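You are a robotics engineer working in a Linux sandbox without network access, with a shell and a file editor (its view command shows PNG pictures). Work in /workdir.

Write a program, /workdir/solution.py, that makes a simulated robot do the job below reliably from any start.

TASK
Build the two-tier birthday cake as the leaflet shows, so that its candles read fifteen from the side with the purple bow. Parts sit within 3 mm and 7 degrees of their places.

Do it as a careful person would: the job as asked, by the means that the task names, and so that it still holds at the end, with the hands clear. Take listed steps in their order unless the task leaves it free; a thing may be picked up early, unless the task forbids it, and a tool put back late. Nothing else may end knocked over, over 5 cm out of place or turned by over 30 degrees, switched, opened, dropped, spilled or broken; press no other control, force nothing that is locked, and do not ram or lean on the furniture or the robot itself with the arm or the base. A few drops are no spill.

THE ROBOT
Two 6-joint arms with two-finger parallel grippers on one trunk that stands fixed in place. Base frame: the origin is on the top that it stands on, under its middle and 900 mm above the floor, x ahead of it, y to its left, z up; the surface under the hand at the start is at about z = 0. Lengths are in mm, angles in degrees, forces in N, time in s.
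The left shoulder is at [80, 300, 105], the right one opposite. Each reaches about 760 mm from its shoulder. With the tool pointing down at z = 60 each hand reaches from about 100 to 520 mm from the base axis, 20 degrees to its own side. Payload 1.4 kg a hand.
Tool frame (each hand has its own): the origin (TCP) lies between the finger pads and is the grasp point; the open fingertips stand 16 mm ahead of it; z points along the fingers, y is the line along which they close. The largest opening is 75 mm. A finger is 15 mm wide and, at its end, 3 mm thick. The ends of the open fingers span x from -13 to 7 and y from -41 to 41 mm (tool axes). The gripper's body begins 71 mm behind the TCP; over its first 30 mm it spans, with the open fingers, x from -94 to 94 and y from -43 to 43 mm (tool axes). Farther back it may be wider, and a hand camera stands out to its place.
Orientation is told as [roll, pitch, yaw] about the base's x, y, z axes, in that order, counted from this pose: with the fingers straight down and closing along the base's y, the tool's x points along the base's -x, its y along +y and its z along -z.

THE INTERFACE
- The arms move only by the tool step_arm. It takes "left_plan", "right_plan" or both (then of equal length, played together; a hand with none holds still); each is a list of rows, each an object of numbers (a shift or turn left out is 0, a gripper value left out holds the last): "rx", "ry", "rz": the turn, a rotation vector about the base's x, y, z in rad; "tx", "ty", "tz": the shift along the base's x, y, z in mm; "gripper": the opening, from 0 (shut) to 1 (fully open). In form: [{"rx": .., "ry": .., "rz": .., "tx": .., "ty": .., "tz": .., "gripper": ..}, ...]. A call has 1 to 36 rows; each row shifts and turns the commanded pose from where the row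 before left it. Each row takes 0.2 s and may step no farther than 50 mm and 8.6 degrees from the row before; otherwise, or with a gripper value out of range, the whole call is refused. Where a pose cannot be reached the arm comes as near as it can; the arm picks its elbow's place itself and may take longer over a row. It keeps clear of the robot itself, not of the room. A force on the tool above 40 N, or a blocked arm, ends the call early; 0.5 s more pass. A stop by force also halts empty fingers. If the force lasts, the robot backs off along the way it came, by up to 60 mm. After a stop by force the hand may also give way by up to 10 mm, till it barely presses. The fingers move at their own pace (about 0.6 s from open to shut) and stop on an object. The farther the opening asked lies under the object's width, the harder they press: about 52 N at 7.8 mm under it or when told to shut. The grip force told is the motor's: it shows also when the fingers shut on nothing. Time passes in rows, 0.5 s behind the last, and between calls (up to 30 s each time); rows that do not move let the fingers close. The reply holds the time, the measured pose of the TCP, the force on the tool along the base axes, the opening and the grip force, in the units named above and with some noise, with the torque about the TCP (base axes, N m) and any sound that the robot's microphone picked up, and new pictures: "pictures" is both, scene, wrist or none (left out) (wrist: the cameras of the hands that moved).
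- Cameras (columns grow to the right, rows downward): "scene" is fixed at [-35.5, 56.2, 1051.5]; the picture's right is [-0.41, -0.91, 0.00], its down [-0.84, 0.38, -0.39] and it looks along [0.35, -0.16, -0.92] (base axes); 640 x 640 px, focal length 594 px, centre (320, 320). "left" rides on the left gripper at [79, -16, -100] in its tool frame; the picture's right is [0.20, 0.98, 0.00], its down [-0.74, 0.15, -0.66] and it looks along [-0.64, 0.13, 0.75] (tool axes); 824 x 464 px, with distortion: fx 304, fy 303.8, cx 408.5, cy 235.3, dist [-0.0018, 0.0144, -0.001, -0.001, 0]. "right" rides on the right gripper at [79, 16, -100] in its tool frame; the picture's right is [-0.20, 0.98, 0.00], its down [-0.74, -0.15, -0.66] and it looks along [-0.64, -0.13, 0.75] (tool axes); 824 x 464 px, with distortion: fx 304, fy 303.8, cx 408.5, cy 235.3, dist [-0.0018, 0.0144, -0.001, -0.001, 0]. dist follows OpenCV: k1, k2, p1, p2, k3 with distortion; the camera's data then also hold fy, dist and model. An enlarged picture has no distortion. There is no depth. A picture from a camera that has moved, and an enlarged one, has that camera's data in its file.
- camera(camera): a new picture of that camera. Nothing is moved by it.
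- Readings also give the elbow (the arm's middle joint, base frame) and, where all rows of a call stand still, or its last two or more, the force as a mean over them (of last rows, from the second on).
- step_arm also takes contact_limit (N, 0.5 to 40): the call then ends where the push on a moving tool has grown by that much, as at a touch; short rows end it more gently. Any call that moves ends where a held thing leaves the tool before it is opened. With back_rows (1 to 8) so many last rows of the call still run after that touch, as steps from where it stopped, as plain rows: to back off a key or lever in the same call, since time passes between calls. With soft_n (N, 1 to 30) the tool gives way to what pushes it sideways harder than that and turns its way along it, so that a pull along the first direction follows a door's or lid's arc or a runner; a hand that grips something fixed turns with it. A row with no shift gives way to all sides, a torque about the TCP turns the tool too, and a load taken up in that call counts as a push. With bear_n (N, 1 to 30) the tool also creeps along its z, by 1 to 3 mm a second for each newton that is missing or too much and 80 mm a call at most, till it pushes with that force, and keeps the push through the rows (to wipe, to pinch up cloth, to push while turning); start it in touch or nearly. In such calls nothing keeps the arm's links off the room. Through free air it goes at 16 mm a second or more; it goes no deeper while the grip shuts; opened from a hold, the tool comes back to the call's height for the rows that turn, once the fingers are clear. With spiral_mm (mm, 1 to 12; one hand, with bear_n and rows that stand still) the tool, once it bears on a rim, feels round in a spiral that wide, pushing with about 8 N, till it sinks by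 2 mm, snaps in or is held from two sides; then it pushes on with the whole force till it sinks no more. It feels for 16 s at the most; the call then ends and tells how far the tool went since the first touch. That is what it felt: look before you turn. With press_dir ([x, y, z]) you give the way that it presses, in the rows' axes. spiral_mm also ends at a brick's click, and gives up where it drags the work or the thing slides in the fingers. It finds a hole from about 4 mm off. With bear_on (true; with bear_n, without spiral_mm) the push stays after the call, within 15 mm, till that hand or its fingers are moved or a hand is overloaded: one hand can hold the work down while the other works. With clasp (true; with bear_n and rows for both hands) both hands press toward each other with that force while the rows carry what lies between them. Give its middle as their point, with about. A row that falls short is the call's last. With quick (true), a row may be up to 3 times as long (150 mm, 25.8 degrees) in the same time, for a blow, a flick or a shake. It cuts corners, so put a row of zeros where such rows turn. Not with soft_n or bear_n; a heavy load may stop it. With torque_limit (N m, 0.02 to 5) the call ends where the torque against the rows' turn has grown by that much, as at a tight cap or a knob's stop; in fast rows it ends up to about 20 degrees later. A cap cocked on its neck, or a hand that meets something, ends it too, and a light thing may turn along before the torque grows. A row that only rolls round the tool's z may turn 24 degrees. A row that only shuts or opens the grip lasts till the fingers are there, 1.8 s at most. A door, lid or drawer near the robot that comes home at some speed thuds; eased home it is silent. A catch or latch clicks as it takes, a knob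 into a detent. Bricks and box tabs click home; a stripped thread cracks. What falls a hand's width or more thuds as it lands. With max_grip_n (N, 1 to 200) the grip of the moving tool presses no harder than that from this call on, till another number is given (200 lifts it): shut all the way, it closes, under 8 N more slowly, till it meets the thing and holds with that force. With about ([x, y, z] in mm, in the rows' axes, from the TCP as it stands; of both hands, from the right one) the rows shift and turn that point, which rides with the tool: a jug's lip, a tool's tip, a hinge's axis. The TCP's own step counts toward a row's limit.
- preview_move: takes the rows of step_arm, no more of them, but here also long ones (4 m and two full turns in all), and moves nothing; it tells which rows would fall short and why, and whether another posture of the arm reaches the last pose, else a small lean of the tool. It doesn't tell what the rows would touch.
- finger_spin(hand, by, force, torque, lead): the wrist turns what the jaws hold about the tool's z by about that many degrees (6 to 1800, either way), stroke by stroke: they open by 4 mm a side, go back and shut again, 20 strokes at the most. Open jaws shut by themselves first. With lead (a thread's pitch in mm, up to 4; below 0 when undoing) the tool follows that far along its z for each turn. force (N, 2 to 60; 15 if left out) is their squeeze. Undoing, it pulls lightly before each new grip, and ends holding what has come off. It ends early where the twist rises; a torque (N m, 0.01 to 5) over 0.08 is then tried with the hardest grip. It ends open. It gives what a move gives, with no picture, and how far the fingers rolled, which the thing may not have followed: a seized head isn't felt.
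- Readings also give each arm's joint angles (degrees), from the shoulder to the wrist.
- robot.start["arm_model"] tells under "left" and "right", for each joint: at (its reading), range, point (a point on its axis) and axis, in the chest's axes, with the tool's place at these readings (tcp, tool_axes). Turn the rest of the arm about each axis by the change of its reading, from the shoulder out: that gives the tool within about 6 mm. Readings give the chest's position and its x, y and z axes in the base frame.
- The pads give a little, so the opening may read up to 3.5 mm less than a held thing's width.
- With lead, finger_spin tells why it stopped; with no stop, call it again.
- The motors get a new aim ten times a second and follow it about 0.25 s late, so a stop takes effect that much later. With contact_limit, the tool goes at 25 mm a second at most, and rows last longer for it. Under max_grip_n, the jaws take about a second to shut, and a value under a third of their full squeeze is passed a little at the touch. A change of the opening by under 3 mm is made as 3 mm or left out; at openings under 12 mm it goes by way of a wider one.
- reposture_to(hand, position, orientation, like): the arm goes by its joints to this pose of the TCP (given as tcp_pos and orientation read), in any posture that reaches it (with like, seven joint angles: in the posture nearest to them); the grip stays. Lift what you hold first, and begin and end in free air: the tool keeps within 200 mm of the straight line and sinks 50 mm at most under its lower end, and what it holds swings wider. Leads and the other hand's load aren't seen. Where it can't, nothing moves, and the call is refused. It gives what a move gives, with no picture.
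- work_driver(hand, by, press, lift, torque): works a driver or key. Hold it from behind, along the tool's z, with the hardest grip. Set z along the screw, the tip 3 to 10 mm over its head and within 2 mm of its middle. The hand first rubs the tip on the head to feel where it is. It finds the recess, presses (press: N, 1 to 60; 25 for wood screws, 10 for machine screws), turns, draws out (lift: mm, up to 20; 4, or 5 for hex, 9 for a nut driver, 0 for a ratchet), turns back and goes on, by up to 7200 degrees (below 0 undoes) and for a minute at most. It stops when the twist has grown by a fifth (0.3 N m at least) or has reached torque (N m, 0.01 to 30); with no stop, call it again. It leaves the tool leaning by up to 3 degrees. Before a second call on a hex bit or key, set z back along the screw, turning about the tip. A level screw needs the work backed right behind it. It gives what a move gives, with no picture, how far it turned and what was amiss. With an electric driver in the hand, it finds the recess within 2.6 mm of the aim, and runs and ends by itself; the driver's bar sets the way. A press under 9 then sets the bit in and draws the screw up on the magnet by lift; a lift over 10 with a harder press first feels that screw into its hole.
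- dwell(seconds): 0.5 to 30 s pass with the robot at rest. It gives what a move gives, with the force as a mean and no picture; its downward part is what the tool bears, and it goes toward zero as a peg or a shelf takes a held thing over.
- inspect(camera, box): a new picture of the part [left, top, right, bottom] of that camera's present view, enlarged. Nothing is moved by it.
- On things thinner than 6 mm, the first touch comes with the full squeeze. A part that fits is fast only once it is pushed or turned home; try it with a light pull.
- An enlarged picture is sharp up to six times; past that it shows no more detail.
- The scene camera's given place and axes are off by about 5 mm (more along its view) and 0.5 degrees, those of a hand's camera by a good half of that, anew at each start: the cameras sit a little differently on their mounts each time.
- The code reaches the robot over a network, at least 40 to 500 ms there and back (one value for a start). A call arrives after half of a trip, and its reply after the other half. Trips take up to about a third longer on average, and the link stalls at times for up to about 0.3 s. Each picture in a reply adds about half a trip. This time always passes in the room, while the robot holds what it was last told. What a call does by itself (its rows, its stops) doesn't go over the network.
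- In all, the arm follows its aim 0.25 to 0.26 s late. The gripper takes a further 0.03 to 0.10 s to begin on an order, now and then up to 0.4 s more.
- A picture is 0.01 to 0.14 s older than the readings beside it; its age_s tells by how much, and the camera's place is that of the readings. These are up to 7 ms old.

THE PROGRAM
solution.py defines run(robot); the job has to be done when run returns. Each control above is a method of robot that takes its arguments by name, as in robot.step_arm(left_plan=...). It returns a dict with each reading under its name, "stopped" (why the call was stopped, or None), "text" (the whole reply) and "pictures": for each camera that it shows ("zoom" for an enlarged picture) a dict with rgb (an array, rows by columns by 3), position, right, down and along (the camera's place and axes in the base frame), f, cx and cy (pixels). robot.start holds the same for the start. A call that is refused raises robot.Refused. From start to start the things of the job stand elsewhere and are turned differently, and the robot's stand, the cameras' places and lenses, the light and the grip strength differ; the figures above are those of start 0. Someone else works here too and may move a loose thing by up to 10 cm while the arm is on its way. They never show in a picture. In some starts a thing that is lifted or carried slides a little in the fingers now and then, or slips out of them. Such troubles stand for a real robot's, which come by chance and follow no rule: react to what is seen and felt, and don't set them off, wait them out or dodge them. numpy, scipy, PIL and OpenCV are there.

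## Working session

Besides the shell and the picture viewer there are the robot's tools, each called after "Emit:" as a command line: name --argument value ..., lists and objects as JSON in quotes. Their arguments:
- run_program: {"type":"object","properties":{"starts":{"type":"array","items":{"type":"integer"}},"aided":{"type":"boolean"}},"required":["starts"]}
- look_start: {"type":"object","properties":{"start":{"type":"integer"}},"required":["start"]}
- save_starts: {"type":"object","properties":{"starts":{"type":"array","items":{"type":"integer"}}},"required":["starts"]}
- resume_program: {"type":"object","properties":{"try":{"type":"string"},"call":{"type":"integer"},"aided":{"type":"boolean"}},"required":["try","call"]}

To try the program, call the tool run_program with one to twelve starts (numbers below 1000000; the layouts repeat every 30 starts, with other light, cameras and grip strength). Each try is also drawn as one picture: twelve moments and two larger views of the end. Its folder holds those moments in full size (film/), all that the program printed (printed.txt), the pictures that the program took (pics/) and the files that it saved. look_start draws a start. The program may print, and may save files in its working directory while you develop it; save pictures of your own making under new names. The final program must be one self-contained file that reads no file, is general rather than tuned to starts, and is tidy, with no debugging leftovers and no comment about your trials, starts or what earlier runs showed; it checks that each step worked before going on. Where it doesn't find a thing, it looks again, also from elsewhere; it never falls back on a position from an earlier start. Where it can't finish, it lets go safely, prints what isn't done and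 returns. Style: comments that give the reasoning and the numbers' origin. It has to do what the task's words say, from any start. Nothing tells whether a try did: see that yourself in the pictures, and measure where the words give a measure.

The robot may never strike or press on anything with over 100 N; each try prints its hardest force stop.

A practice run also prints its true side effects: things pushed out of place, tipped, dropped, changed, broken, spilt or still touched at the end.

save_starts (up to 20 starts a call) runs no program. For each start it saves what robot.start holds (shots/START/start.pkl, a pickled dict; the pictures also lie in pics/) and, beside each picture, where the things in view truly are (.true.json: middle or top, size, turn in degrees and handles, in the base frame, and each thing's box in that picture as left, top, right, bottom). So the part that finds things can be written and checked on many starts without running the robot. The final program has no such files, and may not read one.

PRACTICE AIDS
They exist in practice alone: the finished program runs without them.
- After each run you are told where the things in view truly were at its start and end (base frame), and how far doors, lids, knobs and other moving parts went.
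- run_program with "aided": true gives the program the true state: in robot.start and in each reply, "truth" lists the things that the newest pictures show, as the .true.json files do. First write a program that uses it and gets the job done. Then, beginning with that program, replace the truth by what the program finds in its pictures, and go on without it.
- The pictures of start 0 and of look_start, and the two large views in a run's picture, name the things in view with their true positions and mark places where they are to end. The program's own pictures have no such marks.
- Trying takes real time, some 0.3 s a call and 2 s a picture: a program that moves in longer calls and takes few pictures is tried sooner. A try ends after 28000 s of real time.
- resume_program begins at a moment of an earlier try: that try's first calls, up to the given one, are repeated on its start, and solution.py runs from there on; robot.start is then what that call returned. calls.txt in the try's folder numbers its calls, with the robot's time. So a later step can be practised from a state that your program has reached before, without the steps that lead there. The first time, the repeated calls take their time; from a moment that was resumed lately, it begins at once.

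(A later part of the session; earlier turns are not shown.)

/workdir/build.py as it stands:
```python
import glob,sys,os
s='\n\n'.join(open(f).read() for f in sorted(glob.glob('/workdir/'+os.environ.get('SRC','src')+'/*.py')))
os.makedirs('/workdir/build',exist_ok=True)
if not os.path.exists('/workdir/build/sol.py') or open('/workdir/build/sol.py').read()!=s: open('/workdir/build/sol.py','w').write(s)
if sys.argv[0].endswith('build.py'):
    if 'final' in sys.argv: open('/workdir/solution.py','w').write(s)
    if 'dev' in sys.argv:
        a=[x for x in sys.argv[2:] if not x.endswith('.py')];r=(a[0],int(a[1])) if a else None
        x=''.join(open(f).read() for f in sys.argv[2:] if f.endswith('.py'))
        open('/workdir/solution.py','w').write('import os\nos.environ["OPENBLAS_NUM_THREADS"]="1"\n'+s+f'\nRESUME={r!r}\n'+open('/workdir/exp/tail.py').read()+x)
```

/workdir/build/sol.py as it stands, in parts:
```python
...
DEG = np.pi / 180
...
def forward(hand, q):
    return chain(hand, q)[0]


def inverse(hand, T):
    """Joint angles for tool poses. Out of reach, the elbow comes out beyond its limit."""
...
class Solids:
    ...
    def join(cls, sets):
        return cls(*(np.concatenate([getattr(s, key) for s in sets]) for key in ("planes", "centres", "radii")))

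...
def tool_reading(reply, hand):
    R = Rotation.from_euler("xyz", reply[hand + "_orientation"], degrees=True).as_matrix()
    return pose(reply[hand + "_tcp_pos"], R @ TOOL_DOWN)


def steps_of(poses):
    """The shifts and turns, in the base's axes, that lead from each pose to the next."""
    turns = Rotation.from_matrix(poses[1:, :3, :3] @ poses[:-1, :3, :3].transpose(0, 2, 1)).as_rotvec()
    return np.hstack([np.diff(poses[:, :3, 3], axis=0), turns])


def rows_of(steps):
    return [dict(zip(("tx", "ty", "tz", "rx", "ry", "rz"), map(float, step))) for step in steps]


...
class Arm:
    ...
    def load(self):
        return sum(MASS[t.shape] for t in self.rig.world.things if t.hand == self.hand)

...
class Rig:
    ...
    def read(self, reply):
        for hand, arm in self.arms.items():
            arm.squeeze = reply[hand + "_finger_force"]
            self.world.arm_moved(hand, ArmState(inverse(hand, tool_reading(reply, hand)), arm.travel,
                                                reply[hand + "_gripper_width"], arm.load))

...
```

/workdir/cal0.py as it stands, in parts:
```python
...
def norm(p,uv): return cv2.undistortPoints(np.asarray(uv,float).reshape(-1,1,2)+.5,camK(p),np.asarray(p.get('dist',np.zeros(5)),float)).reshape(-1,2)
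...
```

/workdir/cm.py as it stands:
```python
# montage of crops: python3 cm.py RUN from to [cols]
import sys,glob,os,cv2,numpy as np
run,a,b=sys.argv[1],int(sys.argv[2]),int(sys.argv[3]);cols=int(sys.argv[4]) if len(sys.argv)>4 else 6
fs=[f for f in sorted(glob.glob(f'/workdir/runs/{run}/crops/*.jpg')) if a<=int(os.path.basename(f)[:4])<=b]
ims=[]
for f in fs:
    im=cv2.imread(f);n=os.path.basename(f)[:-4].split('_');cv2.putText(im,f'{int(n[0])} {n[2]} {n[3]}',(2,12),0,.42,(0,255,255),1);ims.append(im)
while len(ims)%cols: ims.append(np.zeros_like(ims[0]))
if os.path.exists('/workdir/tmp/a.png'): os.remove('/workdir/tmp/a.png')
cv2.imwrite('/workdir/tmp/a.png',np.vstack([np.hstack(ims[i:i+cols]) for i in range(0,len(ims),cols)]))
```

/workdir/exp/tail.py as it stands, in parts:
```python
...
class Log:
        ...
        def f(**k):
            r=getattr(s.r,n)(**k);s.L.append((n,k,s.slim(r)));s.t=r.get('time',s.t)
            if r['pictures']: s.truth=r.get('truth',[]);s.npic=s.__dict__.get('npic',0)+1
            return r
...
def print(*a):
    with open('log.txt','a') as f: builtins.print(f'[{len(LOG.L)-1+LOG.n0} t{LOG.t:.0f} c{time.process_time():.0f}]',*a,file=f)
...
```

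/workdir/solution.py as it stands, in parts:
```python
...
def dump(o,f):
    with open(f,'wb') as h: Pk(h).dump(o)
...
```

```bash
cd /workdir; cat > tmp/grp.py <<'EOF'
import sys,glob,pickle,re,numpy as np
for d in sorted(glob.glob('/workdir/runs/%s_*'%sys.argv[1])):
    L=pickle.load(open(d+'/log.pkl','rb'));out=[]
    for i,(n,k,r) in enumerate(L):
        if n=='step_arm' and k.get('max_grip_n')==10:
            h='right' if 'right_plan' in k else 'left';s=f"{i}{h[0]} "+"%.1f/%.1f"%(L[i-1][2][h+'_gripper_width'],L[i-1][2][h+'_finger_force']);j=i
            while L[j][1].get('max_grip_n',200)<=10:
                s+=" %.1f/%.1f(%.1f)"%(L[j][2][h+'_gripper_width'],L[j][2][h+'_finger_force'],L[j][2]['time']-L[j-1][2]['time']);j+=1
            out.append(s)
    print(d[-8:]);print('\n'.join('   '+o for o in out))
EOF
python3 tmp/grp.py 054
```

```text
start270
   535r 12.2/0.1 10.2/6.6(1.8) 9.7/8.3(1.0) 9.5/6.6(1.1)
start273
   315r 12.1/0.2 10.1/5.7(1.6) 9.9/4.7(0.9) 9.9/4.2(0.9)
start275
   258r 12.0/0.5 10.4/5.5(1.5) 10.2/4.7(0.8) 10.0/3.5(0.8)
   263r 12.0/0.2 10.4/5.5(1.3) 10.2/4.4(0.8) 10.0/4.1(0.8)
   268r 12.0/0.1 10.4/5.9(1.5) 10.0/8.4(0.9) 9.6/7.2(0.8)
   298r 12.4/0.3 10.8/10.4(0.9) 10.4/6.8(0.8) 10.0/5.5(0.8)
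start276
   250r 12.0/0.0 10.0/6.1(1.7) 9.8/5.2(1.0) 9.8/5.1(1.0)
   302l 12.8/0.0 10.8/6.5(1.2) 10.5/5.1(1.0) 10.2/4.0(1.0)
   307l 12.2/0.1 10.0/6.9(1.3) 9.5/5.4(1.0) 9.5/5.4(0.9)
   343l 12.0/0.1 10.8/7.7(1.8) 10.8/7.8(1.0) 10.5/7.7(1.0)
   348l 12.8/0.3 11.0/8.4(1.2) 10.8/7.5(1.0) 10.8/7.1(1.0)
   353l 12.8/0.6 11.0/7.8(1.3) 10.5/5.2(1.0) 10.5/5.2(1.0)
   358l 12.5/0.5 11.0/10.0(1.2) 10.2/6.6(0.9) 10.2/6.4(1.0)
   363l 12.2/0.3 10.8/11.1(1.3) 10.2/8.1(1.0) 8.5/21.1(1.5)
   368l 12.0/0.0 10.0/9.2(1.2) 10.0/8.4(1.1) 9.5/4.8(1.4)
   487r 12.8/0.0 10.0/11.3(1.8) 10.2/6.4(0.9) 10.2/6.7(1.0)
   492r 12.2/0.1 10.5/11.4(1.1) 10.5/5.1(1.6) 10.5/5.3(1.0)
   497r 12.5/0.1 10.8/9.3(1.2) 10.5/8.2(1.0) 10.0/7.1(1.6)
   571r 12.0/0.0 10.2/5.7(1.8) 10.0/4.7(1.0) 10.0/4.8(1.0)
   576r 12.0/0.8 10.0/7.2(1.8) 9.8/5.3(1.0) 9.8/4.9(1.0)
   680r 12.5/0.0 10.2/8.1(1.2) 10.0/6.8(1.0) 10.0/6.7(1.0)
start277
   252r 12.5/0.3 10.6/4.7(1.3) 10.2/3.9(1.3) 10.2/3.8(0.8)
   257r 12.2/0.0 10.2/9.6(1.5) 9.9/6.8(0.8) 9.6/6.6(0.8)
   288r 12.5/0.6 11.2/11.3(0.8) 10.6/7.3(0.8) 10.2/5.7(0.8)
   293r 12.2/0.1 10.6/5.5(1.5) 10.2/4.3(0.8) 10.2/4.4(0.7)
   298r 12.2/0.2 10.6/5.8(1.5) 10.2/4.9(0.8) 10.2/4.6(0.8)
   303r 12.2/0.0 10.6/6.5(1.7) 10.6/4.4(0.8) 10.2/4.6(0.8)
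   308r 12.2/0.2 10.6/5.5(1.4) 10.2/5.1(0.8) 10.2/4.3(0.8)
   313r 12.2/0.2 10.6/5.5(1.5) 10.6/4.5(0.8) 10.2/4.4(0.8)
   318r 12.2/0.0 10.6/6.4(1.5) 10.6/4.8(0.8) 10.2/4.5(0.8)
   323r 12.2/0.1 10.6/5.9(1.5) 10.6/4.7(0.8) 10.2/4.4(0.8)
   364r 12.2/0.1 10.6/6.0(1.5) 10.2/4.7(0.8) 10.2/4.3(0.8)
   369r 12.2/0.0 10.6/5.7(1.5) 10.2/4.4(0.8) 10.2/4.1(0.8)
   374r 12.2/0.0 10.6/6.3(1.5) 10.2/5.0(0.7) 10.2/4.2(0.8)
   379r 12.2/0.0 10.6/6.3(1.5) 10.2/5.0(1.0) 10.2/4.1(0.8)
   384r 12.2/0.1 10.6/7.1(1.3) 10.2/5.4(0.8) 10.2/4.0(0.8)
   389r 12.2/0.1 10.6/6.0(1.5) 10.2/5.1(0.8) 10.2/4.4(0.8)
   394r 12.2/0.1 9.9/9.8(1.5) 9.6/8.6(0.8) 9.6/7.6(0.8)
start283

start285
   238r 12.2/0.4 9.6/9.3(1.6) 9.6/8.0(0.8) 9.2/7.2(0.9)
   268r 12.2/0.0 10.7/11.7(1.1) 10.0/3.0(1.3) 10.0/3.2(0.8)
   273r 11.8/0.1 10.0/5.7(1.6) 10.0/4.7(0.8) 10.0/4.4(0.8)
   278r 12.9/0.1 9.6/6.4(1.6) 9.6/5.4(0.8) 9.6/5.6(0.9)
start287
   236r 12.8/0.4 11.2/9.4(0.9) 10.8/5.9(0.8) 10.5/4.4(0.8)
   241r 12.5/0.3 11.0/11.3(1.0) 10.8/4.7(1.3) 11.0/4.3(0.7)
   246r 12.0/0.9 10.2/6.7(1.4) 10.0/5.5(0.8) 10.0/5.5(0.7)
   274r 12.8/0.0 10.0/6.4(1.5) 9.8/5.6(0.8) 9.8/5.6(0.7)
start290
   257r 12.2/0.5 9.7/6.2(1.5) 9.7/6.2(0.8) 9.7/5.3(0.9)
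   286r 12.6/0.1 10.8/10.4(1.1) 10.4/7.1(0.8) 10.1/4.8(0.9)
   291r 11.9/0.1 10.4/6.3(1.6) 10.1/5.0(0.8) 10.1/4.0(0.8)
   296r 11.9/0.0 10.1/6.9(1.5) 10.1/4.7(0.8) 9.7/5.2(0.9)
   359r 12.2/0.1 10.8/11.5(0.9) 10.1/7.9(0.9) 10.1/5.9(0.8)
start292
   239r 12.1/0.1 9.9/9.7(1.5) 9.5/7.7(0.8) 9.5/5.5(0.8)
start297
   272r 13.0/0.2 9.8/6.9(1.9) 9.7/4.9(1.1) 9.7/4.6(1.1)
start299
   240r 12.2/0.1 10.4/5.7(1.7) 10.3/4.3(1.4) 10.3/5.0(0.9)
   245r 12.2/0.1 10.4/6.1(1.6) 10.3/4.4(1.0) 10.1/4.3(0.9)
   250r 12.2/0.0 10.1/5.9(1.6) 10.1/4.7(0.9) 10.1/5.0(0.9)
   255r 12.0/0.3 10.8/16.8(0.9) 9.9/7.0(0.9) 9.9/5.3(0.9)
   284r 12.7/0.0 11.0/8.1(1.2) 10.4/4.8(0.9) 10.3/3.6(0.9)
   289r 12.3/0.3 10.6/12.3(1.1) 9.9/7.3(1.0) 9.7/6.5(0.9)
   341r 12.2/0.1 10.1/11.5(1.6) 10.3/6.0(1.4) 10.3/6.2(1.0)
   346r 12.3/0.0 11.2/9.8(1.6) 11.2/10.1(1.0) 11.2/5.2(1.4)
   351r 12.2/0.1 11.0/9.2(1.7) 11.0/9.1(0.9) 11.2/6.3(0.9)
   356r 12.2/0.2 10.8/9.1(1.7) 10.8/8.8(1.0) 11.0/6.1(1.4)
   361r 12.2/0.0 10.8/9.4(1.6) 10.8/9.7(0.9) 11.0/6.2(1.0)
   366r 12.0/0.1 10.8/10.6(1.6) 11.0/6.5(1.4) 11.0/6.7(0.9)
   371r 12.0/0.1 10.8/9.1(1.6) 10.8/8.9(0.9) 10.8/5.8(1.4)
   376r 12.0/0.1 10.8/11.2(1.6) 10.8/6.0(1.5) 10.8/6.3(0.9)
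```

```bash
cd /workdir; cat > tmp/grp2.py <<'EOF'
import sys,glob,pickle,re,numpy as np,collections,os
S=collections.defaultdict(list)
for d in sorted(glob.glob('/workdir/runs/0[2-5]*_*')):
    if not os.path.exists(d+'/log.pkl'): continue
    try: L=pickle.load(open(d+'/log.pkl','rb'))
    except Exception: continue
    for i,e in enumerate(L):
        if len(e)!=3: break
        n,k,r=e
        if n=='step_arm' and k.get('max_grip_n',200)<=14 and i>1 and L[i-1][0]=='step_arm':
            h='right' if 'right_plan' in k else 'left'
            g=k[h+'_plan'][0].get('gripper');p=L[i-1][1].get(h+'_plan',[{}])[0].get('gripper')
            if g==0 and p and L[i-1][1].get('max_grip_n',200)>14:
                j=i;lim=[];res=[]
                while j<len(L) and L[j][1].get('max_grip_n',200)<=14: lim.append(L[j][1]['max_grip_n']);res.append((L[j][2][h+'_gripper_width'],L[j][2][h+'_finger_force']));j+=1
                S[(round(p*75,2),tuple(lim))].append(res)
for k,v in sorted(S.items()):
    if len(v)<6: continue
    v=np.array(v);w=v[:,:,0].min(1);print(k,len(v),'final w q',np.quantile(v[:,-1,0],[.1,.25,.5,.75,.9]).round(1),'F',np.median(v[:,-1,1]),'crush',[(int((v[:,s,0]<8.75).sum())) for s in range(v.shape[1])])
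EOF
python3 tmp/grp2.py
```

```text
(12.4, (10, 6, 1)) 8 final w q [ 9.2  9.7  9.8 10.  10.2] F 4.75 crush [0, 0, 1]
(12.4, (10, 6, 3.5)) 67 final w q [ 9.6  9.9 10.2 10.2 10.8] F 5.2 crush [0, 0, 1]
```

```bash
cd /workdir; cat >> tmp/rel.py <<'EOF'
            from scipy.spatial.transform import Rotation
            R=Rotation.from_euler('xyz',L[n][2][h+'_orientation'],degrees=True).as_matrix()@np.diag([-1,1,-1.]);ln=R[:2,1]/np.linalg.norm(R[:2,1]);ac=R[:2,2]/np.linalg.norm(R[:2,2])
            e=(np.array(L[n+1][2][h+'_tcp_pos'])-L[n][2][h+'_tcp_pos']);o=np.array(b[0]['centre'])-b[1]['centre']
            print('      R',d[-3:],n,'line',ln.round(1),'fwd',ac.round(1),'ease along %.1f fwd %.1f z %.1f'%(e[:2]@ln,e[:2]@ac,e[2]),'end along %.0f fwd %.0f z %.0f'%(o[:2]@ln,o[:2]@ac,o[2]-145),'dq',np.array(L[n+1][2][h+'_joint angles'])-L[n][2][h+'_joint angles'])
EOF
python3 tmp/rel.py | grep "  R"; python3 cm.py 054_start276 262 297 7
```

```text
Traceback (most recent call last):
  File "/workdir/tmp/rel.py", line 20, in <module>
    from scipy.spatial.transform import Rotation
  File "scipy/spatial/_ckdtree.pyx", line 11, in init scipy.spatial._ckdtree
  File "/workdir/tmp/grp.py", line 2, in <module>
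    for d in sorted(glob.glob('/workdir/runs/%s_*'%sys.argv[1])):
                                                   ~~~~~~~~^^^
IndexError: list index out of range
```

View /workdir/tmp/a.png

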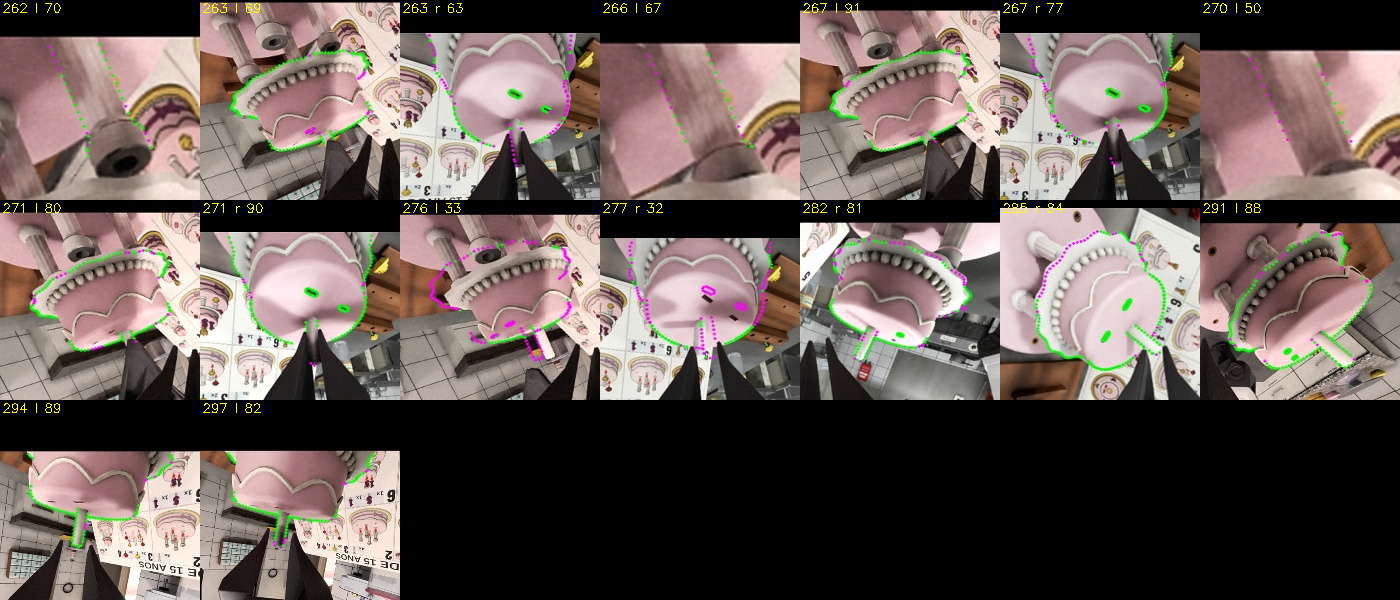

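```bash
cd /workdir; mv tmp/grp.py tmp/gr1.py; rm -rf tmp/__pycache__; python3 tmp/rel.py | grep "  R" | cut -c8-; grep -v "  see" runs/054_start299/log.txt | awk '{n=substr($1,2)+0; if(n>=500&&n<=860)print}' | cut -c1-150 | grep -v "sits candle\|checkpoint"
```

```text
 243 535 line [-0.7  0.7] fwd [0.6 0.8] ease along -0.0 fwd -0.4 z -0.3 end along -1 fwd -1 z 0 dq [0.1 0.1 0.  0.  0.1 0.  0. ]
 248 457 line [-0.7  0.7] fwd [0.7 0.7] ease along 0.2 fwd -0.2 z -0.3 end along -1 fwd 0 z 0 dq [0. 0. 0. 0. 0. 0. 0.]
 262 547 line [-0.7  0.7] fwd [0.7 0.7] ease along 0.7 fwd -3.2 z -1.5 end along 0 fwd 0 z 0 dq [0.2 0.1 0.  0.  0.8 0.1 0. ]
 267 544 line [-0.6  0.8] fwd [0.7 0.7] ease along -0.1 fwd -0.8 z -0.8 end along 1 fwd 1 z 0 dq [0.  0.  0.  0.1 0.1 0.1 0. ]
 269 534 line [-0.6  0.8] fwd [0.8 0.7] ease along -0.3 fwd -2.8 z -1.9 end along 1 fwd -1 z 0 dq [ 0.   0.1  0.   0.1  0.7 -0.1  0. ]
 270 566 line [-0.7  0.8] fwd [0.7 0.7] ease along 0.1 fwd -3.0 z -1.9 end along 1 fwd -1 z 0 dq [0.2 0.1 0.  0.  0.8 0.1 0. ]
 273 356 line [-0.7  0.7] fwd [0.7 0.7] ease along 0.3 fwd -0.3 z -0.3 end along -1 fwd -1 z 0 dq [ 0.1  0.   0.   0.   0.   0.  -0.1]
 275 324 line [-0.8  0.6] fwd [0.5 0.9] ease along 0.1 fwd -0.7 z -2.1 end along -1 fwd -1 z 0 dq [ 0.1  0.2  0.   0.2  0.3  0.1 -0.1]
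 276 271 line [-0.6  0.8] fwd [0.7 0.7] ease along 0.4 fwd -1.2 z -1.2 end along -9 fwd 9 z 8 dq [0.  0.1 0.  0.1 0.3 0.1 0. ]
 276 423 line [0.8 0.6] fwd [ 0.6 -0.8] ease along 0.6 fwd -2.6 z -3.4 end along 1 fwd -0 z 1 dq [ 0.1  0.1  0.   0.1  0.8  0.  -0.1]
 276 541 line [-1.   0.3] fwd [0.3 0.9] ease along 0.7 fwd -0.4 z -1.1 end along -1 fwd 0 z 8 dq [ 0.2 -0.1  0.   0.2  0.1  0.3  0.1]
 276 603 line [-0.6  0.8] fwd [0.8 0.6] ease along 0.0 fwd -0.6 z -0.4 end along 4 fwd -9 z 1 dq [0.  0.  0.  0.1 0.1 0.  0. ]
 277 421 line [-0.6  0.8] fwd [0.7 0.7] ease along 0.4 fwd -1.2 z -0.8 end along 0 fwd 0 z 0 dq [0.1 0.1 0.  0.  0.4 0.1 0. ]
 285 306 line [-0.6  0.8] fwd [0.7 0.7] ease along 0.2 fwd -2.8 z -1.8 end along -1 fwd -1 z 0 dq [ 0.   0.1  0.   0.1  0.7  0.  -0.1]
 287 297 line [-0.7  0.7] fwd [0.7 0.7] ease along -0.4 fwd -2.6 z -1.2 end along 0 fwd 0 z 0 dq [0.1 0.1 0.  0.  0.6 0.1 0. ]
 290 328 line [-0.8  0.7] fwd [0.6 0.8] ease along 1.2 fwd -2.6 z -1.9 end along 0 fwd -4 z 8 dq [ 0.1  0.1  0.   0.2  0.7  0.1 -0.1]
 290 389 line [-0.7  0.7] fwd [0.6 0.8] ease along 0.7 fwd -2.1 z -2.1 end along -1 fwd 1 z 0 dq [ 0.   0.   0.   0.3  0.3  0.  -0.1]
 292 266 line [-0.7  0.7] fwd [0.7 0.7] ease along -0.6 fwd -2.0 z -0.7 end along 1 fwd -2 z 0 dq [-0.2  0.   0.   0.   0.4  0.  -0.1]
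 297 297 line [-0.7  0.8] fwd [0.7 0.7] ease along 0.4 fwd -2.5 z -0.9 end along 1 fwd 1 z 0 dq [0.1 0.  0.  0.  0.7 0.1 0. ]
 299 311 line [-0.6  0.8] fwd [0.7 0.7] ease along -0.5 fwd -2.6 z -1.7 end along -1 fwd 4 z 4 dq [ 0.   0.1  0.   0.1  0.7 -0.1  0. ]
[500 t933 c120] poke (array([ 0.6, -0.5, -2.8]), [-3.2, 1.3, -0.4]) (0s)
[507 t939 c120] gauge p doubt 0.75 (0s)
[509 t942 c120] change_side True (0s)
[511 t944 c120] gauge p doubt 0.54 (0s)
[513 t952 c121] change_side True (0s)
[515 t954 c121] gauge p doubt 0.43 (0s)
[518 t958 c121] poke (array([-0.3, -0.5, -2.9]), [-2.5, 1.4, 1.2]) (0s)
[525 t964 c121] gauge p doubt 0.67 (0s)
[532 t972 c121] poke (array([ 0.7, -0.4, -0.4]), [-2.4, 1.5, 1.8]) (0s)
[539 t977 c121] gauge p doubt 0.71 (0s)
[541 t980 c121] poke (array([ 0.9, -0. , -1.7]), [-2.6, 1.7, 0.8]) (0s)
[547 t986 c122] gauge p doubt 1.23 (0s)
[547 t986 c122] let go [ 0.6 -0.2  3.4] [-0.6, 1.1, 1.9]
[553 t992 c129] plan_pick candle 1 right cost 12.7 w12 z44 lean 20 at None from [ 189. -279.   11.] tilt 1 (7s)
[555 t1006 c129] SETBACK the right arm stopped: stopped in row 29 (right hand): the arm was blocked; the commanded pose is now the measured one
[555 t1006 c129] the right arm stopped: stopped in row 29 (right hand): the arm was blocked; the commanded pose is now the measured one
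[555 t1006 c129] plan_pick candle 1 right cost 12.7 w12 z44 lean 20 at None from [ 189. -279.   11.] tilt 1 (0s)
[570 t1024 c129] shut (11.4, 21.8) (0s)
[573 t1027 c129] gauge p (0s)
[573 t1027 c133] plan_held candle 1 left cost 12.1 w4 z-2 lean 160 at [ 414. -173.  151.] (3s)
[579 t1043 c133] gauge p (0s)
[585 t1049 c133] gauge p (0s)
[590 t1056 c133] shut (3.4, 24.1) (0s)
[595 t1061 c133] gauge p (0s)
[595 t1061 c134] plan_held candle 1 right cost 5.9 w12 z46 lean 60 at [371.  27. 127.] (0s)
[602 t1077 c134] gauge p (0s)
[605 t1080 c134] gauge p (0s)
[608 t1084 c134] shut (11.6, 22.6) (0s)
[613 t1090 c134] gauge p (0s)
[613 t1090 c134] plan_held candle 1 right cost 0.9 w14 z47 lean 61 at None (0s)
[618 t1106 c135] change_side True (0s)
[620 t1108 c135] gauge p doubt 1.02 (0s)
[622 t1113 c135] change_side True (0s)
[624 t1115 c136] gauge p doubt 0.49 (0s)
[628 t1119 c136] gauge p doubt 0.49 (0s)
[633 t1125 c136] poke (array([ 1.7,  1.7, -2. ]), [-3.2, -1.1, 1.1]) (0s)
[641 t1132 c136] gauge p doubt 0.59 (0s)
[643 t1138 c136] change_side True (0s)
[645 t1140 c137] gauge p doubt 0.59 (0s)
[647 t1146 c137] change_side True (0s)
[649 t1148 c137] gauge p doubt 0.44 (0s)
[654 t1153 c137] poke (array([ 2.3,  1.4, -1.5]), [-2.3, 0.0, 0.3]) (0s)
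[662 t1160 c137] gauge p doubt 0.53 (0s)
[664 t1163 c137] change_side True (0s)
[666 t1165 c138] gauge p doubt 0.43 (0s)
[669 t1168 c138] poke (array([ 1.9,  2. , -1.7]), [-1.9, -1.7, 2.6]) (0s)
[677 t1176 c138] gauge p doubt 0.58 (0s)
[681 t1180 c138] poke (array([ 1.4,  1.7, -1.9]), [-2.4, -1.3, 0.0]) (0s)
[692 t1190 c138] gauge p doubt 0.57 (0s)
[695 t1194 c138] poke (array([ 1.6,  1.4, -1.9]), [-2.1, -1.3, -0.3]) (0s)
[703 t1201 c138] gauge p doubt 0.58 (0s)
[712 t1211 c139] poke (array([ 1.3,  1.6, -1.9]), [-2.9, -0.5, -0.5]) (0s)
[723 t1222 c139] gauge p doubt 0.57 (0s)
[732 t1232 c139] poke (array([ 2.3,  1.7, -2.9]), [-2.7, -0.9, 0.6]) (0s)
[738 t1238 c139] SETBACK the candle 1 does not find its way in
[740 t1239 c139] the candle 1 does not find its way in
[741 t1240 c139] plan_held candle 1 right cost 12.6 w13 z49 lean 61 at None (0s)
[745 t1246 c139] change_side True (0s)
[747 t1248 c139] gauge p doubt 0.81 (0s)
[749 t1252 c139] change_side True (0s)
[751 t1254 c139] gauge p doubt 0.51 (0s)
[753 t1256 c140] change_side True (0s)
[755 t1258 c140] gauge p doubt 0.40 (0s)
[759 t1261 c140] gauge p doubt 0.41 (0s)
[764 t1267 c140] poke (array([ 1.2,  0.8, -1.7]), [-1.9, -1.3, 1.0]) (0s)
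[772 t1274 c140] gauge p doubt 0.47 (0s)
[777 t1280 c140] poke (array([ 0.9,  1.5, -1.3]), [-1.5, -0.3, -0.1]) (0s)
[785 t1287 c140] gauge p doubt 0.47 (0s)
[794 t1297 c140] poke (array([ 2.1,  0.9, -2.1]), [-2.7, -0.8, 0.1]) (0s)
[801 t1303 c141] gauge p doubt 0.48 (0s)
[806 t1309 c141] poke (array([ 0.3,  1.3, -2. ]), [-1.5, -1.7, -0.3]) (0s)
[813 t1314 c141] gauge p doubt 0.45 (0s)
[819 t1322 c141] poke (array([ 1.4,  0.9, -2.7]), [-2.9, -1.4, 0.6]) (0s)
[826 t1327 c141] gauge p doubt 0.45 (0s)
[830 t1332 c141] poke (array([ 1. ,  0.8, -2.4]), [-2.1, -0.9, 0.0]) (0s)
[837 t1338 c141] gauge p doubt 0.46 (0s)
[846 t1348 c141] poke (array([ 1.7,  2.6, -2.4]), [-2.3, -1.9, 0.6]) (0s)
[853 t1355 c142] SETBACK the candle 1 does not find its way in
[855 t1356 c142] the candle 1 does not find its way in
[856 t1357 c142] Traceback (most recent call last):
```

```bash
cd /workdir; cat > exp/rel.py <<'EOF'
import os,json,time
def run(robot):
    start=os.getcwd().split('start')[-1].split('_')[0];f=f'/workdir/tmp/q{start}.json'
    if not os.path.exists(f): f='/workdir/tmp/q.json'
    Q=json.load(open(f));v=Q.pop(0);json.dump(Q+[v],open(f,'w'));t0=time.time()
    h='right';r=robot.start;q0=inverse(h,tool_reading(r,h));p0=np.array(r[h+'_tcp_pos']);out=[os.getcwd()[-14:],str(v)]
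    def send(steps,w=None,**k):
        rows=rows_of(steps)
        if w is not None: rows[0]['gripper']=w/75
        r=robot.step_arm(**{h+'_plan':rows},**k);out.append(f"{(np.array(r[h+'_tcp_pos'])-p0).round(1)} w{r[h+'_gripper_width']}");return r
    def truth():
        r=robot.step_arm(left_plan=[{'tx':0}],pictures='scene');s=[x for x in r['truth'] if x['name']=='small pink cake'];b=[x for x in r['truth'] if x['name']=='large pink cake']
        if s and b: s,b=s[0],b[0];out.append(f"<{np.array(s['centre'])-b['centre']-[0,0,145]} t{s['tilt']} y{(s['yaw']-b['yaw']+180)%360-180:.0f}>")
    if 'dq' in v: send(np.vstack([steps_of(forward(h,np.array([q0,q0+np.array(v['dq'])*DEG]))),np.zeros((1,6))]));truth()
    if 'cage' in v: send(np.zeros((v.get('wait',12),6)),v['cage']);truth()
    send(np.zeros((8,6)),22);truth()
    open('/workdir/tmp/rel.txt','a').write(' '.join(out)+'\n');print(' '.join(out))
EOF
python3 build.py; cat build/sol.py exp/rel.py > solution.py; echo '[{"cage":13}]' > tmp/q.json; rm -f tmp/rel.txt; sed -n '271,274p' runs/054_start276/calls.txt | cut -c1-200
```

```text
271 560.0 s step_arm
272 562.0 s step_arm
273 563.4 s step_arm
274 563.7 s preview_move
```

Emit:
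resume_program --try "054_start276" --call 271 --aided true

```text
start 276: the program ran to its end; ended at 568 s after 4 calls; force stops 0; side effects: none; picture: runs/055_start276/film.png
truly, at the start (base frame, mm): large pink cake middle [276.0, -161.0, 40.0], turned -97.0 degrees; white cake pillar middle [394.0, 110.0, 57.0], turned -23.0 degrees; white cake pillar middle [441.0, 200.0, 57.0], turned 151.0 degrees; white cake pillar middle [396.0, 167.0, 57.0], turned -106.0 degrees; white cake pillar middle [296.0, 162.0, 57.0], turned -159.0 degrees; red rose pick middle [614.0, 60.0, 11.0], turned -56.0 degrees; red rose pick middle [336.0, -36.0, 11.0], turned -20.0 degrees; yellow rose pick middle [547.0, 269.0, 21.0], turned 164.0 degrees; yellow rose pick middle [307.0, 24.0, 17.0], turned -38.0 degrees; small pink cake middle [338.0, -425.0, 73.0], turned -90.0 degrees; purple one candle middle [193.0, -361.0, 44.0], turned -90.0 degrees; purple five candle middle [193.0, -435.0, 44.0], turned -90.0 degrees; gold crown topper middle [181.0, -572.0, 45.0], turned 11.0 degrees; water bottle cap middle [382.0, 312.0, 7.0], turned -90.0 degrees; leaflet middle [548.0, -220.0, 133.0], turned -90.0 degrees; dark trimmings board middle [418.0, 155.0, 22.0], turned -90.0 degrees
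truly, at the end (base frame, mm): large pink cake middle [275.0, -158.0, 40.0], turned -97.0 degrees; white cake pillar middle [240.0, -186.0, 95.0], turned 59.0 degrees; white cake pillar middle [246.0, -123.0, 95.0], turned 113.0 degrees; white cake pillar middle [311.0, -131.0, 95.0], turned -172.0 degrees; red rose pick middle [614.0, 60.0, 11.0], turned -56.0 degrees; red rose pick middle [336.0, -36.0, 11.0], turned -20.0 degrees; yellow rose pick middle [547.0, 269.0, 21.0], turned 164.0 degrees; yellow rose pick middle [307.0, 24.0, 17.0], turned -38.0 degrees; small pink cake middle [284.0, -166.0, 185.0], turned -82.0 degrees; purple five candle middle [193.0, -435.0, 44.0], turned -90.0 degrees; gold crown topper middle [181.0, -572.0, 45.0], turned 11.0 degrees; leaflet middle [548.0, -220.0, 133.0], turned -90.0 degrees; dark tier board middle [293.0, -445.0, 15.0], turned -90.0 degrees; dark trimmings board middle [418.0, 155.0, 22.0], turned -90.0 degrees
s/055_start276 {'cage': 13} [11.1  3.1  6.5] w12.8 <[ 9. -8.  0.] t0 y15> [10.3  4.2  6.7] w21.8 <[ 9. -8.  0.] t0 y15>
```

```bash
cat /workdir/tmp/rel.txt
```

```text
s/055_start276 {'cage': 13} [11.1  3.1  6.5] w12.8 <[ 9. -8.  0.] t0 y15> [10.3  4.2  6.7] w21.8 <[ 9. -8.  0.] t0 y15>
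```

```bash
cd /workdir; python3 - <<'EOF'
import pickle
L=pickle.load(open('runs/054_start276/log.pkl','rb'))
for i in range(267,276): print(i,L[i][0],str(L[i][1])[:260],L[i][2].get('right_joint angles'))
s=open('exp/rel.py').read()
s=s.replace("    if 'cage' in v","    if 'ease' in v: send(np.vstack([v['ease']*np.array([%r]),np.zeros((1,6))]));truth()\n    if 'cage' in v"%[L[272][1]['right_plan'][0][k] for k in ('tx','ty','tz','rx','ry','rz')])
open('exp/rel.py','w').write(s)
EOF
cat build/sol.py exp/rel.py > solution.py; echo '[{"ease":1,"cage":13},{"ease":1},{"dq":[0,0.5,0,0,0,0],"ease":1}]' > tmp/q.json
```

```text
267 step_arm {'right_plan': [{'tx': 0}], 'pictures': 'wrist'} [29.4, -18.3, 0.0, 94.5, 70.4, 81.2, -5.4]
268 step_arm {'right_plan': [{'tx': -2.621440743127607, 'ty': 0.06700442910576498, 'tz': -1.5648669525124888, 'rx': -0.012571300810780896, 'ry': -0.023715205441471685, 'rz': -0.020881660982216204}, {'tx': 0.0, 'ty': 0.0, 'tz': 0.0, 'rx': 0.0, 'ry': 0.0, 'rz': 0.0}]} [30.3, -19.6, 0.0, 95.9, 69.4, 82.4, -4.9]
269 step_arm {'right_plan': [{'tx': 3.910501462258196, 'ty': 2.5689511571457615, 'tz': -7.275975487830664, 'rx': -0.01927346357613706, 'ry': 0.04174677515000613, 'rz': 0.006974148409338239}, {'tx': 0.0, 'ty': 0.0, 'tz': 0.0, 'rx': 0.0, 'ry': 0.0, 'rz': 0.0}]} [30.4, -18.6, 0.0, 96.3, 69.1, 82.7, -5.0]
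270 step_arm {'left_plan': [{'tx': 0}], 'pictures': 'wrist'} [30.4, -18.6, 0.0, 96.3, 69.1, 82.7, -5.0]
271 step_arm {'right_plan': [{'tx': 0}], 'pictures': 'wrist'} [30.4, -18.6, 0.0, 96.3, 69.1, 82.7, -5.0]
272 step_arm {'right_plan': [{'tx': -6.606992524713689, 'ty': -5.73805139570959, 'tz': -9.919783386769069, 'rx': -0.03341971977418185, 'ry': 0.039727666953695666, 'rz': -0.003275932800181397}, {'tx': 0.0, 'ty': 0.0, 'tz': 0.0, 'rx': 0.0, 'ry': 0.0, 'rz': 0.0}]} [30.4, -18.5, 0.0, 96.4, 69.4, 82.8, -5.0]
273 step_arm {'right_plan': [{'tx': 0.0, 'ty': 0.0, 'tz': 0.0, 'rx': 0.0, 'ry': 0.0, 'rz': 0.0, 'gripper': 0.25066666666666665}, {'tx': 0.0, 'ty': 0.0, 'tz': 0.0, 'rx': 0.0, 'ry': 0.0, 'rz': 0.0}]} [30.5, -18.5, 0.0, 96.4, 69.4, 82.9, -5.0]
274 preview_move {'right_plan': [{'tx': -4.667844488855906, 'ty': -3.9053504841423887, 'tz': 6.546467928765139, 'rx': -0.006640627380287218, 'ry': 0.009033989524115297, 'rz': -0.0016117638199924383}, {'tx': -2.957691022604024, 'ty': -3.0277659049431236, 'tz': 7.556010592090104 None
275 step_arm {'right_plan': [{'tx': -6.52786144334749, 'ty': -5.271630837563748, 'tz': 11.87663024105197, 'rx': 5.158563519416643e-05, 'ry': 0.002742030422583328, 'rz': 0.008192785536082966}, {'tx': -2.596511357058205, 'ty': -2.7749143836530266, 'tz': 6.481932015890749, 'r [29.6, -18.3, 0.0, 88.3, 77.4, 82.6, -5.8]
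```

Emit:
resume_program --try "054_start276" --call 271 --aided true

```text
start 276: the program ran to its end; ended at 571 s after 6 calls; force stops 0; side effects: none; picture: runs/056_start276/film.png
truly, at the start (base frame, mm): large pink cake middle [276.0, -161.0, 40.0], turned -97.0 degrees; white cake pillar middle [394.0, 110.0, 57.0], turned -23.0 degrees; white cake pillar middle [441.0, 200.0, 57.0], turned 151.0 degrees; white cake pillar middle [396.0, 167.0, 57.0], turned -106.0 degrees; white cake pillar middle [296.0, 162.0, 57.0], turned -159.0 degrees; red rose pick middle [614.0, 60.0, 11.0], turned -56.0 degrees; red rose pick middle [336.0, -36.0, 11.0], turned -20.0 degrees; yellow rose pick middle [547.0, 269.0, 21.0], turned 164.0 degrees; yellow rose pick middle [307.0, 24.0, 17.0], turned -38.0 degrees; small pink cake middle [338.0, -425.0, 73.0], turned -90.0 degrees; purple one candle middle [193.0, -361.0, 44.0], turned -90.0 degrees; purple five candle middle [193.0, -435.0, 44.0], turned -90.0 degrees; gold crown topper middle [181.0, -572.0, 45.0], turned 11.0 degrees; water bottle cap middle [382.0, 312.0, 7.0], turned -90.0 degrees; leaflet middle [548.0, -220.0, 133.0], turned -90.0 degrees; dark trimmings board middle [418.0, 155.0, 22.0], turned -90.0 degrees
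truly, at the end (base frame, mm): large pink cake middle [276.0, -161.0, 40.0], turned -97.0 degrees; white cake pillar middle [241.0, -188.0, 95.0], turned 41.0 degrees; white cake pillar middle [249.0, -126.0, 95.0], turned 160.0 degrees; white cake pillar middle [312.0, -133.0, 95.0], turned 169.0 degrees; white cake pillar middle [304.0, -196.0, 95.0], turned 126.0 degrees; red rose pick middle [614.0, 60.0, 11.0], turned -56.0 degrees; red rose pick middle [336.0, -36.0, 11.0], turned -20.0 degrees; yellow rose pick middle [547.0, 269.0, 21.0], turned 164.0 degrees; yellow rose pick middle [307.0, 24.0, 17.0], turned -38.0 degrees; small pink cake middle [277.0, -161.0, 185.0], turned -97.0 degrees; purple one candle middle [193.0, -360.0, 44.0], turned -90.0 degrees; purple five candle middle [193.0, -435.0, 44.0], turned -90.0 degrees; gold crown topper middle [181.0, -572.0, 45.0], turned 11.0 degrees; leaflet middle [548.0, -220.0, 133.0], turned -90.0 degrees; dark tier board middle [293.0, -445.0, 15.0], turned -90.0 degrees; dark trimmings board middle [418.0, 155.0, 22.0], turned -90.0 degrees
s/056_start276 {'ease': 1, 'cage': 13} [-2.3 -1.5 -1.3] w9.8 <[ 0. -4.  9.] t2 y0> [-2.1  1.  -0.3] w12.8 <[1. 0. 0.] t0 y0> [-1.6  0.2 -0.4] w21.8 <[1. 0. 0.] t0 y0>
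```

Emit:
resume_program --try "054_start276" --call 271 --aided true

```text
start 276: the program ran to its end; ended at 566 s after 4 calls; force stops 0; side effects: none; picture: runs/057_start276/film.png
truly, at the start (base frame, mm): large pink cake middle [276.0, -161.0, 40.0], turned -97.0 degrees; white cake pillar middle [394.0, 110.0, 57.0], turned -23.0 degrees; white cake pillar middle [441.0, 200.0, 57.0], turned 151.0 degrees; white cake pillar middle [396.0, 167.0, 57.0], turned -106.0 degrees; white cake pillar middle [296.0, 162.0, 57.0], turned -159.0 degrees; red rose pick middle [614.0, 60.0, 11.0], turned -56.0 degrees; red rose pick middle [336.0, -36.0, 11.0], turned -20.0 degrees; yellow rose pick middle [547.0, 269.0, 21.0], turned 164.0 degrees; yellow rose pick middle [307.0, 24.0, 17.0], turned -38.0 degrees; small pink cake middle [338.0, -425.0, 73.0], turned -90.0 degrees; purple one candle middle [193.0, -361.0, 44.0], turned -90.0 degrees; purple five candle middle [193.0, -435.0, 44.0], turned -90.0 degrees; gold crown topper middle [181.0, -572.0, 45.0], turned 11.0 degrees; water bottle cap middle [382.0, 312.0, 7.0], turned -90.0 degrees; leaflet middle [548.0, -220.0, 133.0], turned -90.0 degrees; dark trimmings board middle [418.0, 155.0, 22.0], turned -90.0 degrees
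truly, at the end (base frame, mm): large pink cake middle [276.0, -161.0, 40.0], turned -97.0 degrees; white cake pillar middle [241.0, -189.0, 95.0], turned 40.0 degrees; white cake pillar middle [248.0, -125.0, 95.0], turned 125.0 degrees; white cake pillar middle [311.0, -133.0, 95.0], turned 179.0 degrees; white cake pillar middle [304.0, -196.0, 95.0], turned 127.0 degrees; red rose pick middle [614.0, 60.0, 11.0], turned -56.0 degrees; red rose pick middle [336.0, -36.0, 11.0], turned -20.0 degrees; yellow rose pick middle [547.0, 269.0, 21.0], turned 164.0 degrees; yellow rose pick middle [307.0, 24.0, 17.0], turned -38.0 degrees; small pink cake middle [276.0, -161.0, 185.0], turned -98.0 degrees; purple one candle middle [193.0, -360.0, 44.0], turned -90.0 degrees; purple five candle middle [193.0, -435.0, 44.0], turned -90.0 degrees; gold crown topper middle [181.0, -572.0, 45.0], turned 11.0 degrees; leaflet middle [548.0, -220.0, 133.0], turned -90.0 degrees; dark tier board middle [293.0, -445.0, 15.0], turned -90.0 degrees; dark trimmings board middle [418.0, 155.0, 22.0], turned -90.0 degrees
s/057_start276 {'ease': 1} [-2.3 -1.4 -1.3] w9.8 <[ 0. -4.  9.] t2 y0> [-1.5 -0.8 -0.9] w21.8 <[0. 0. 0.] t0 y-1>
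```

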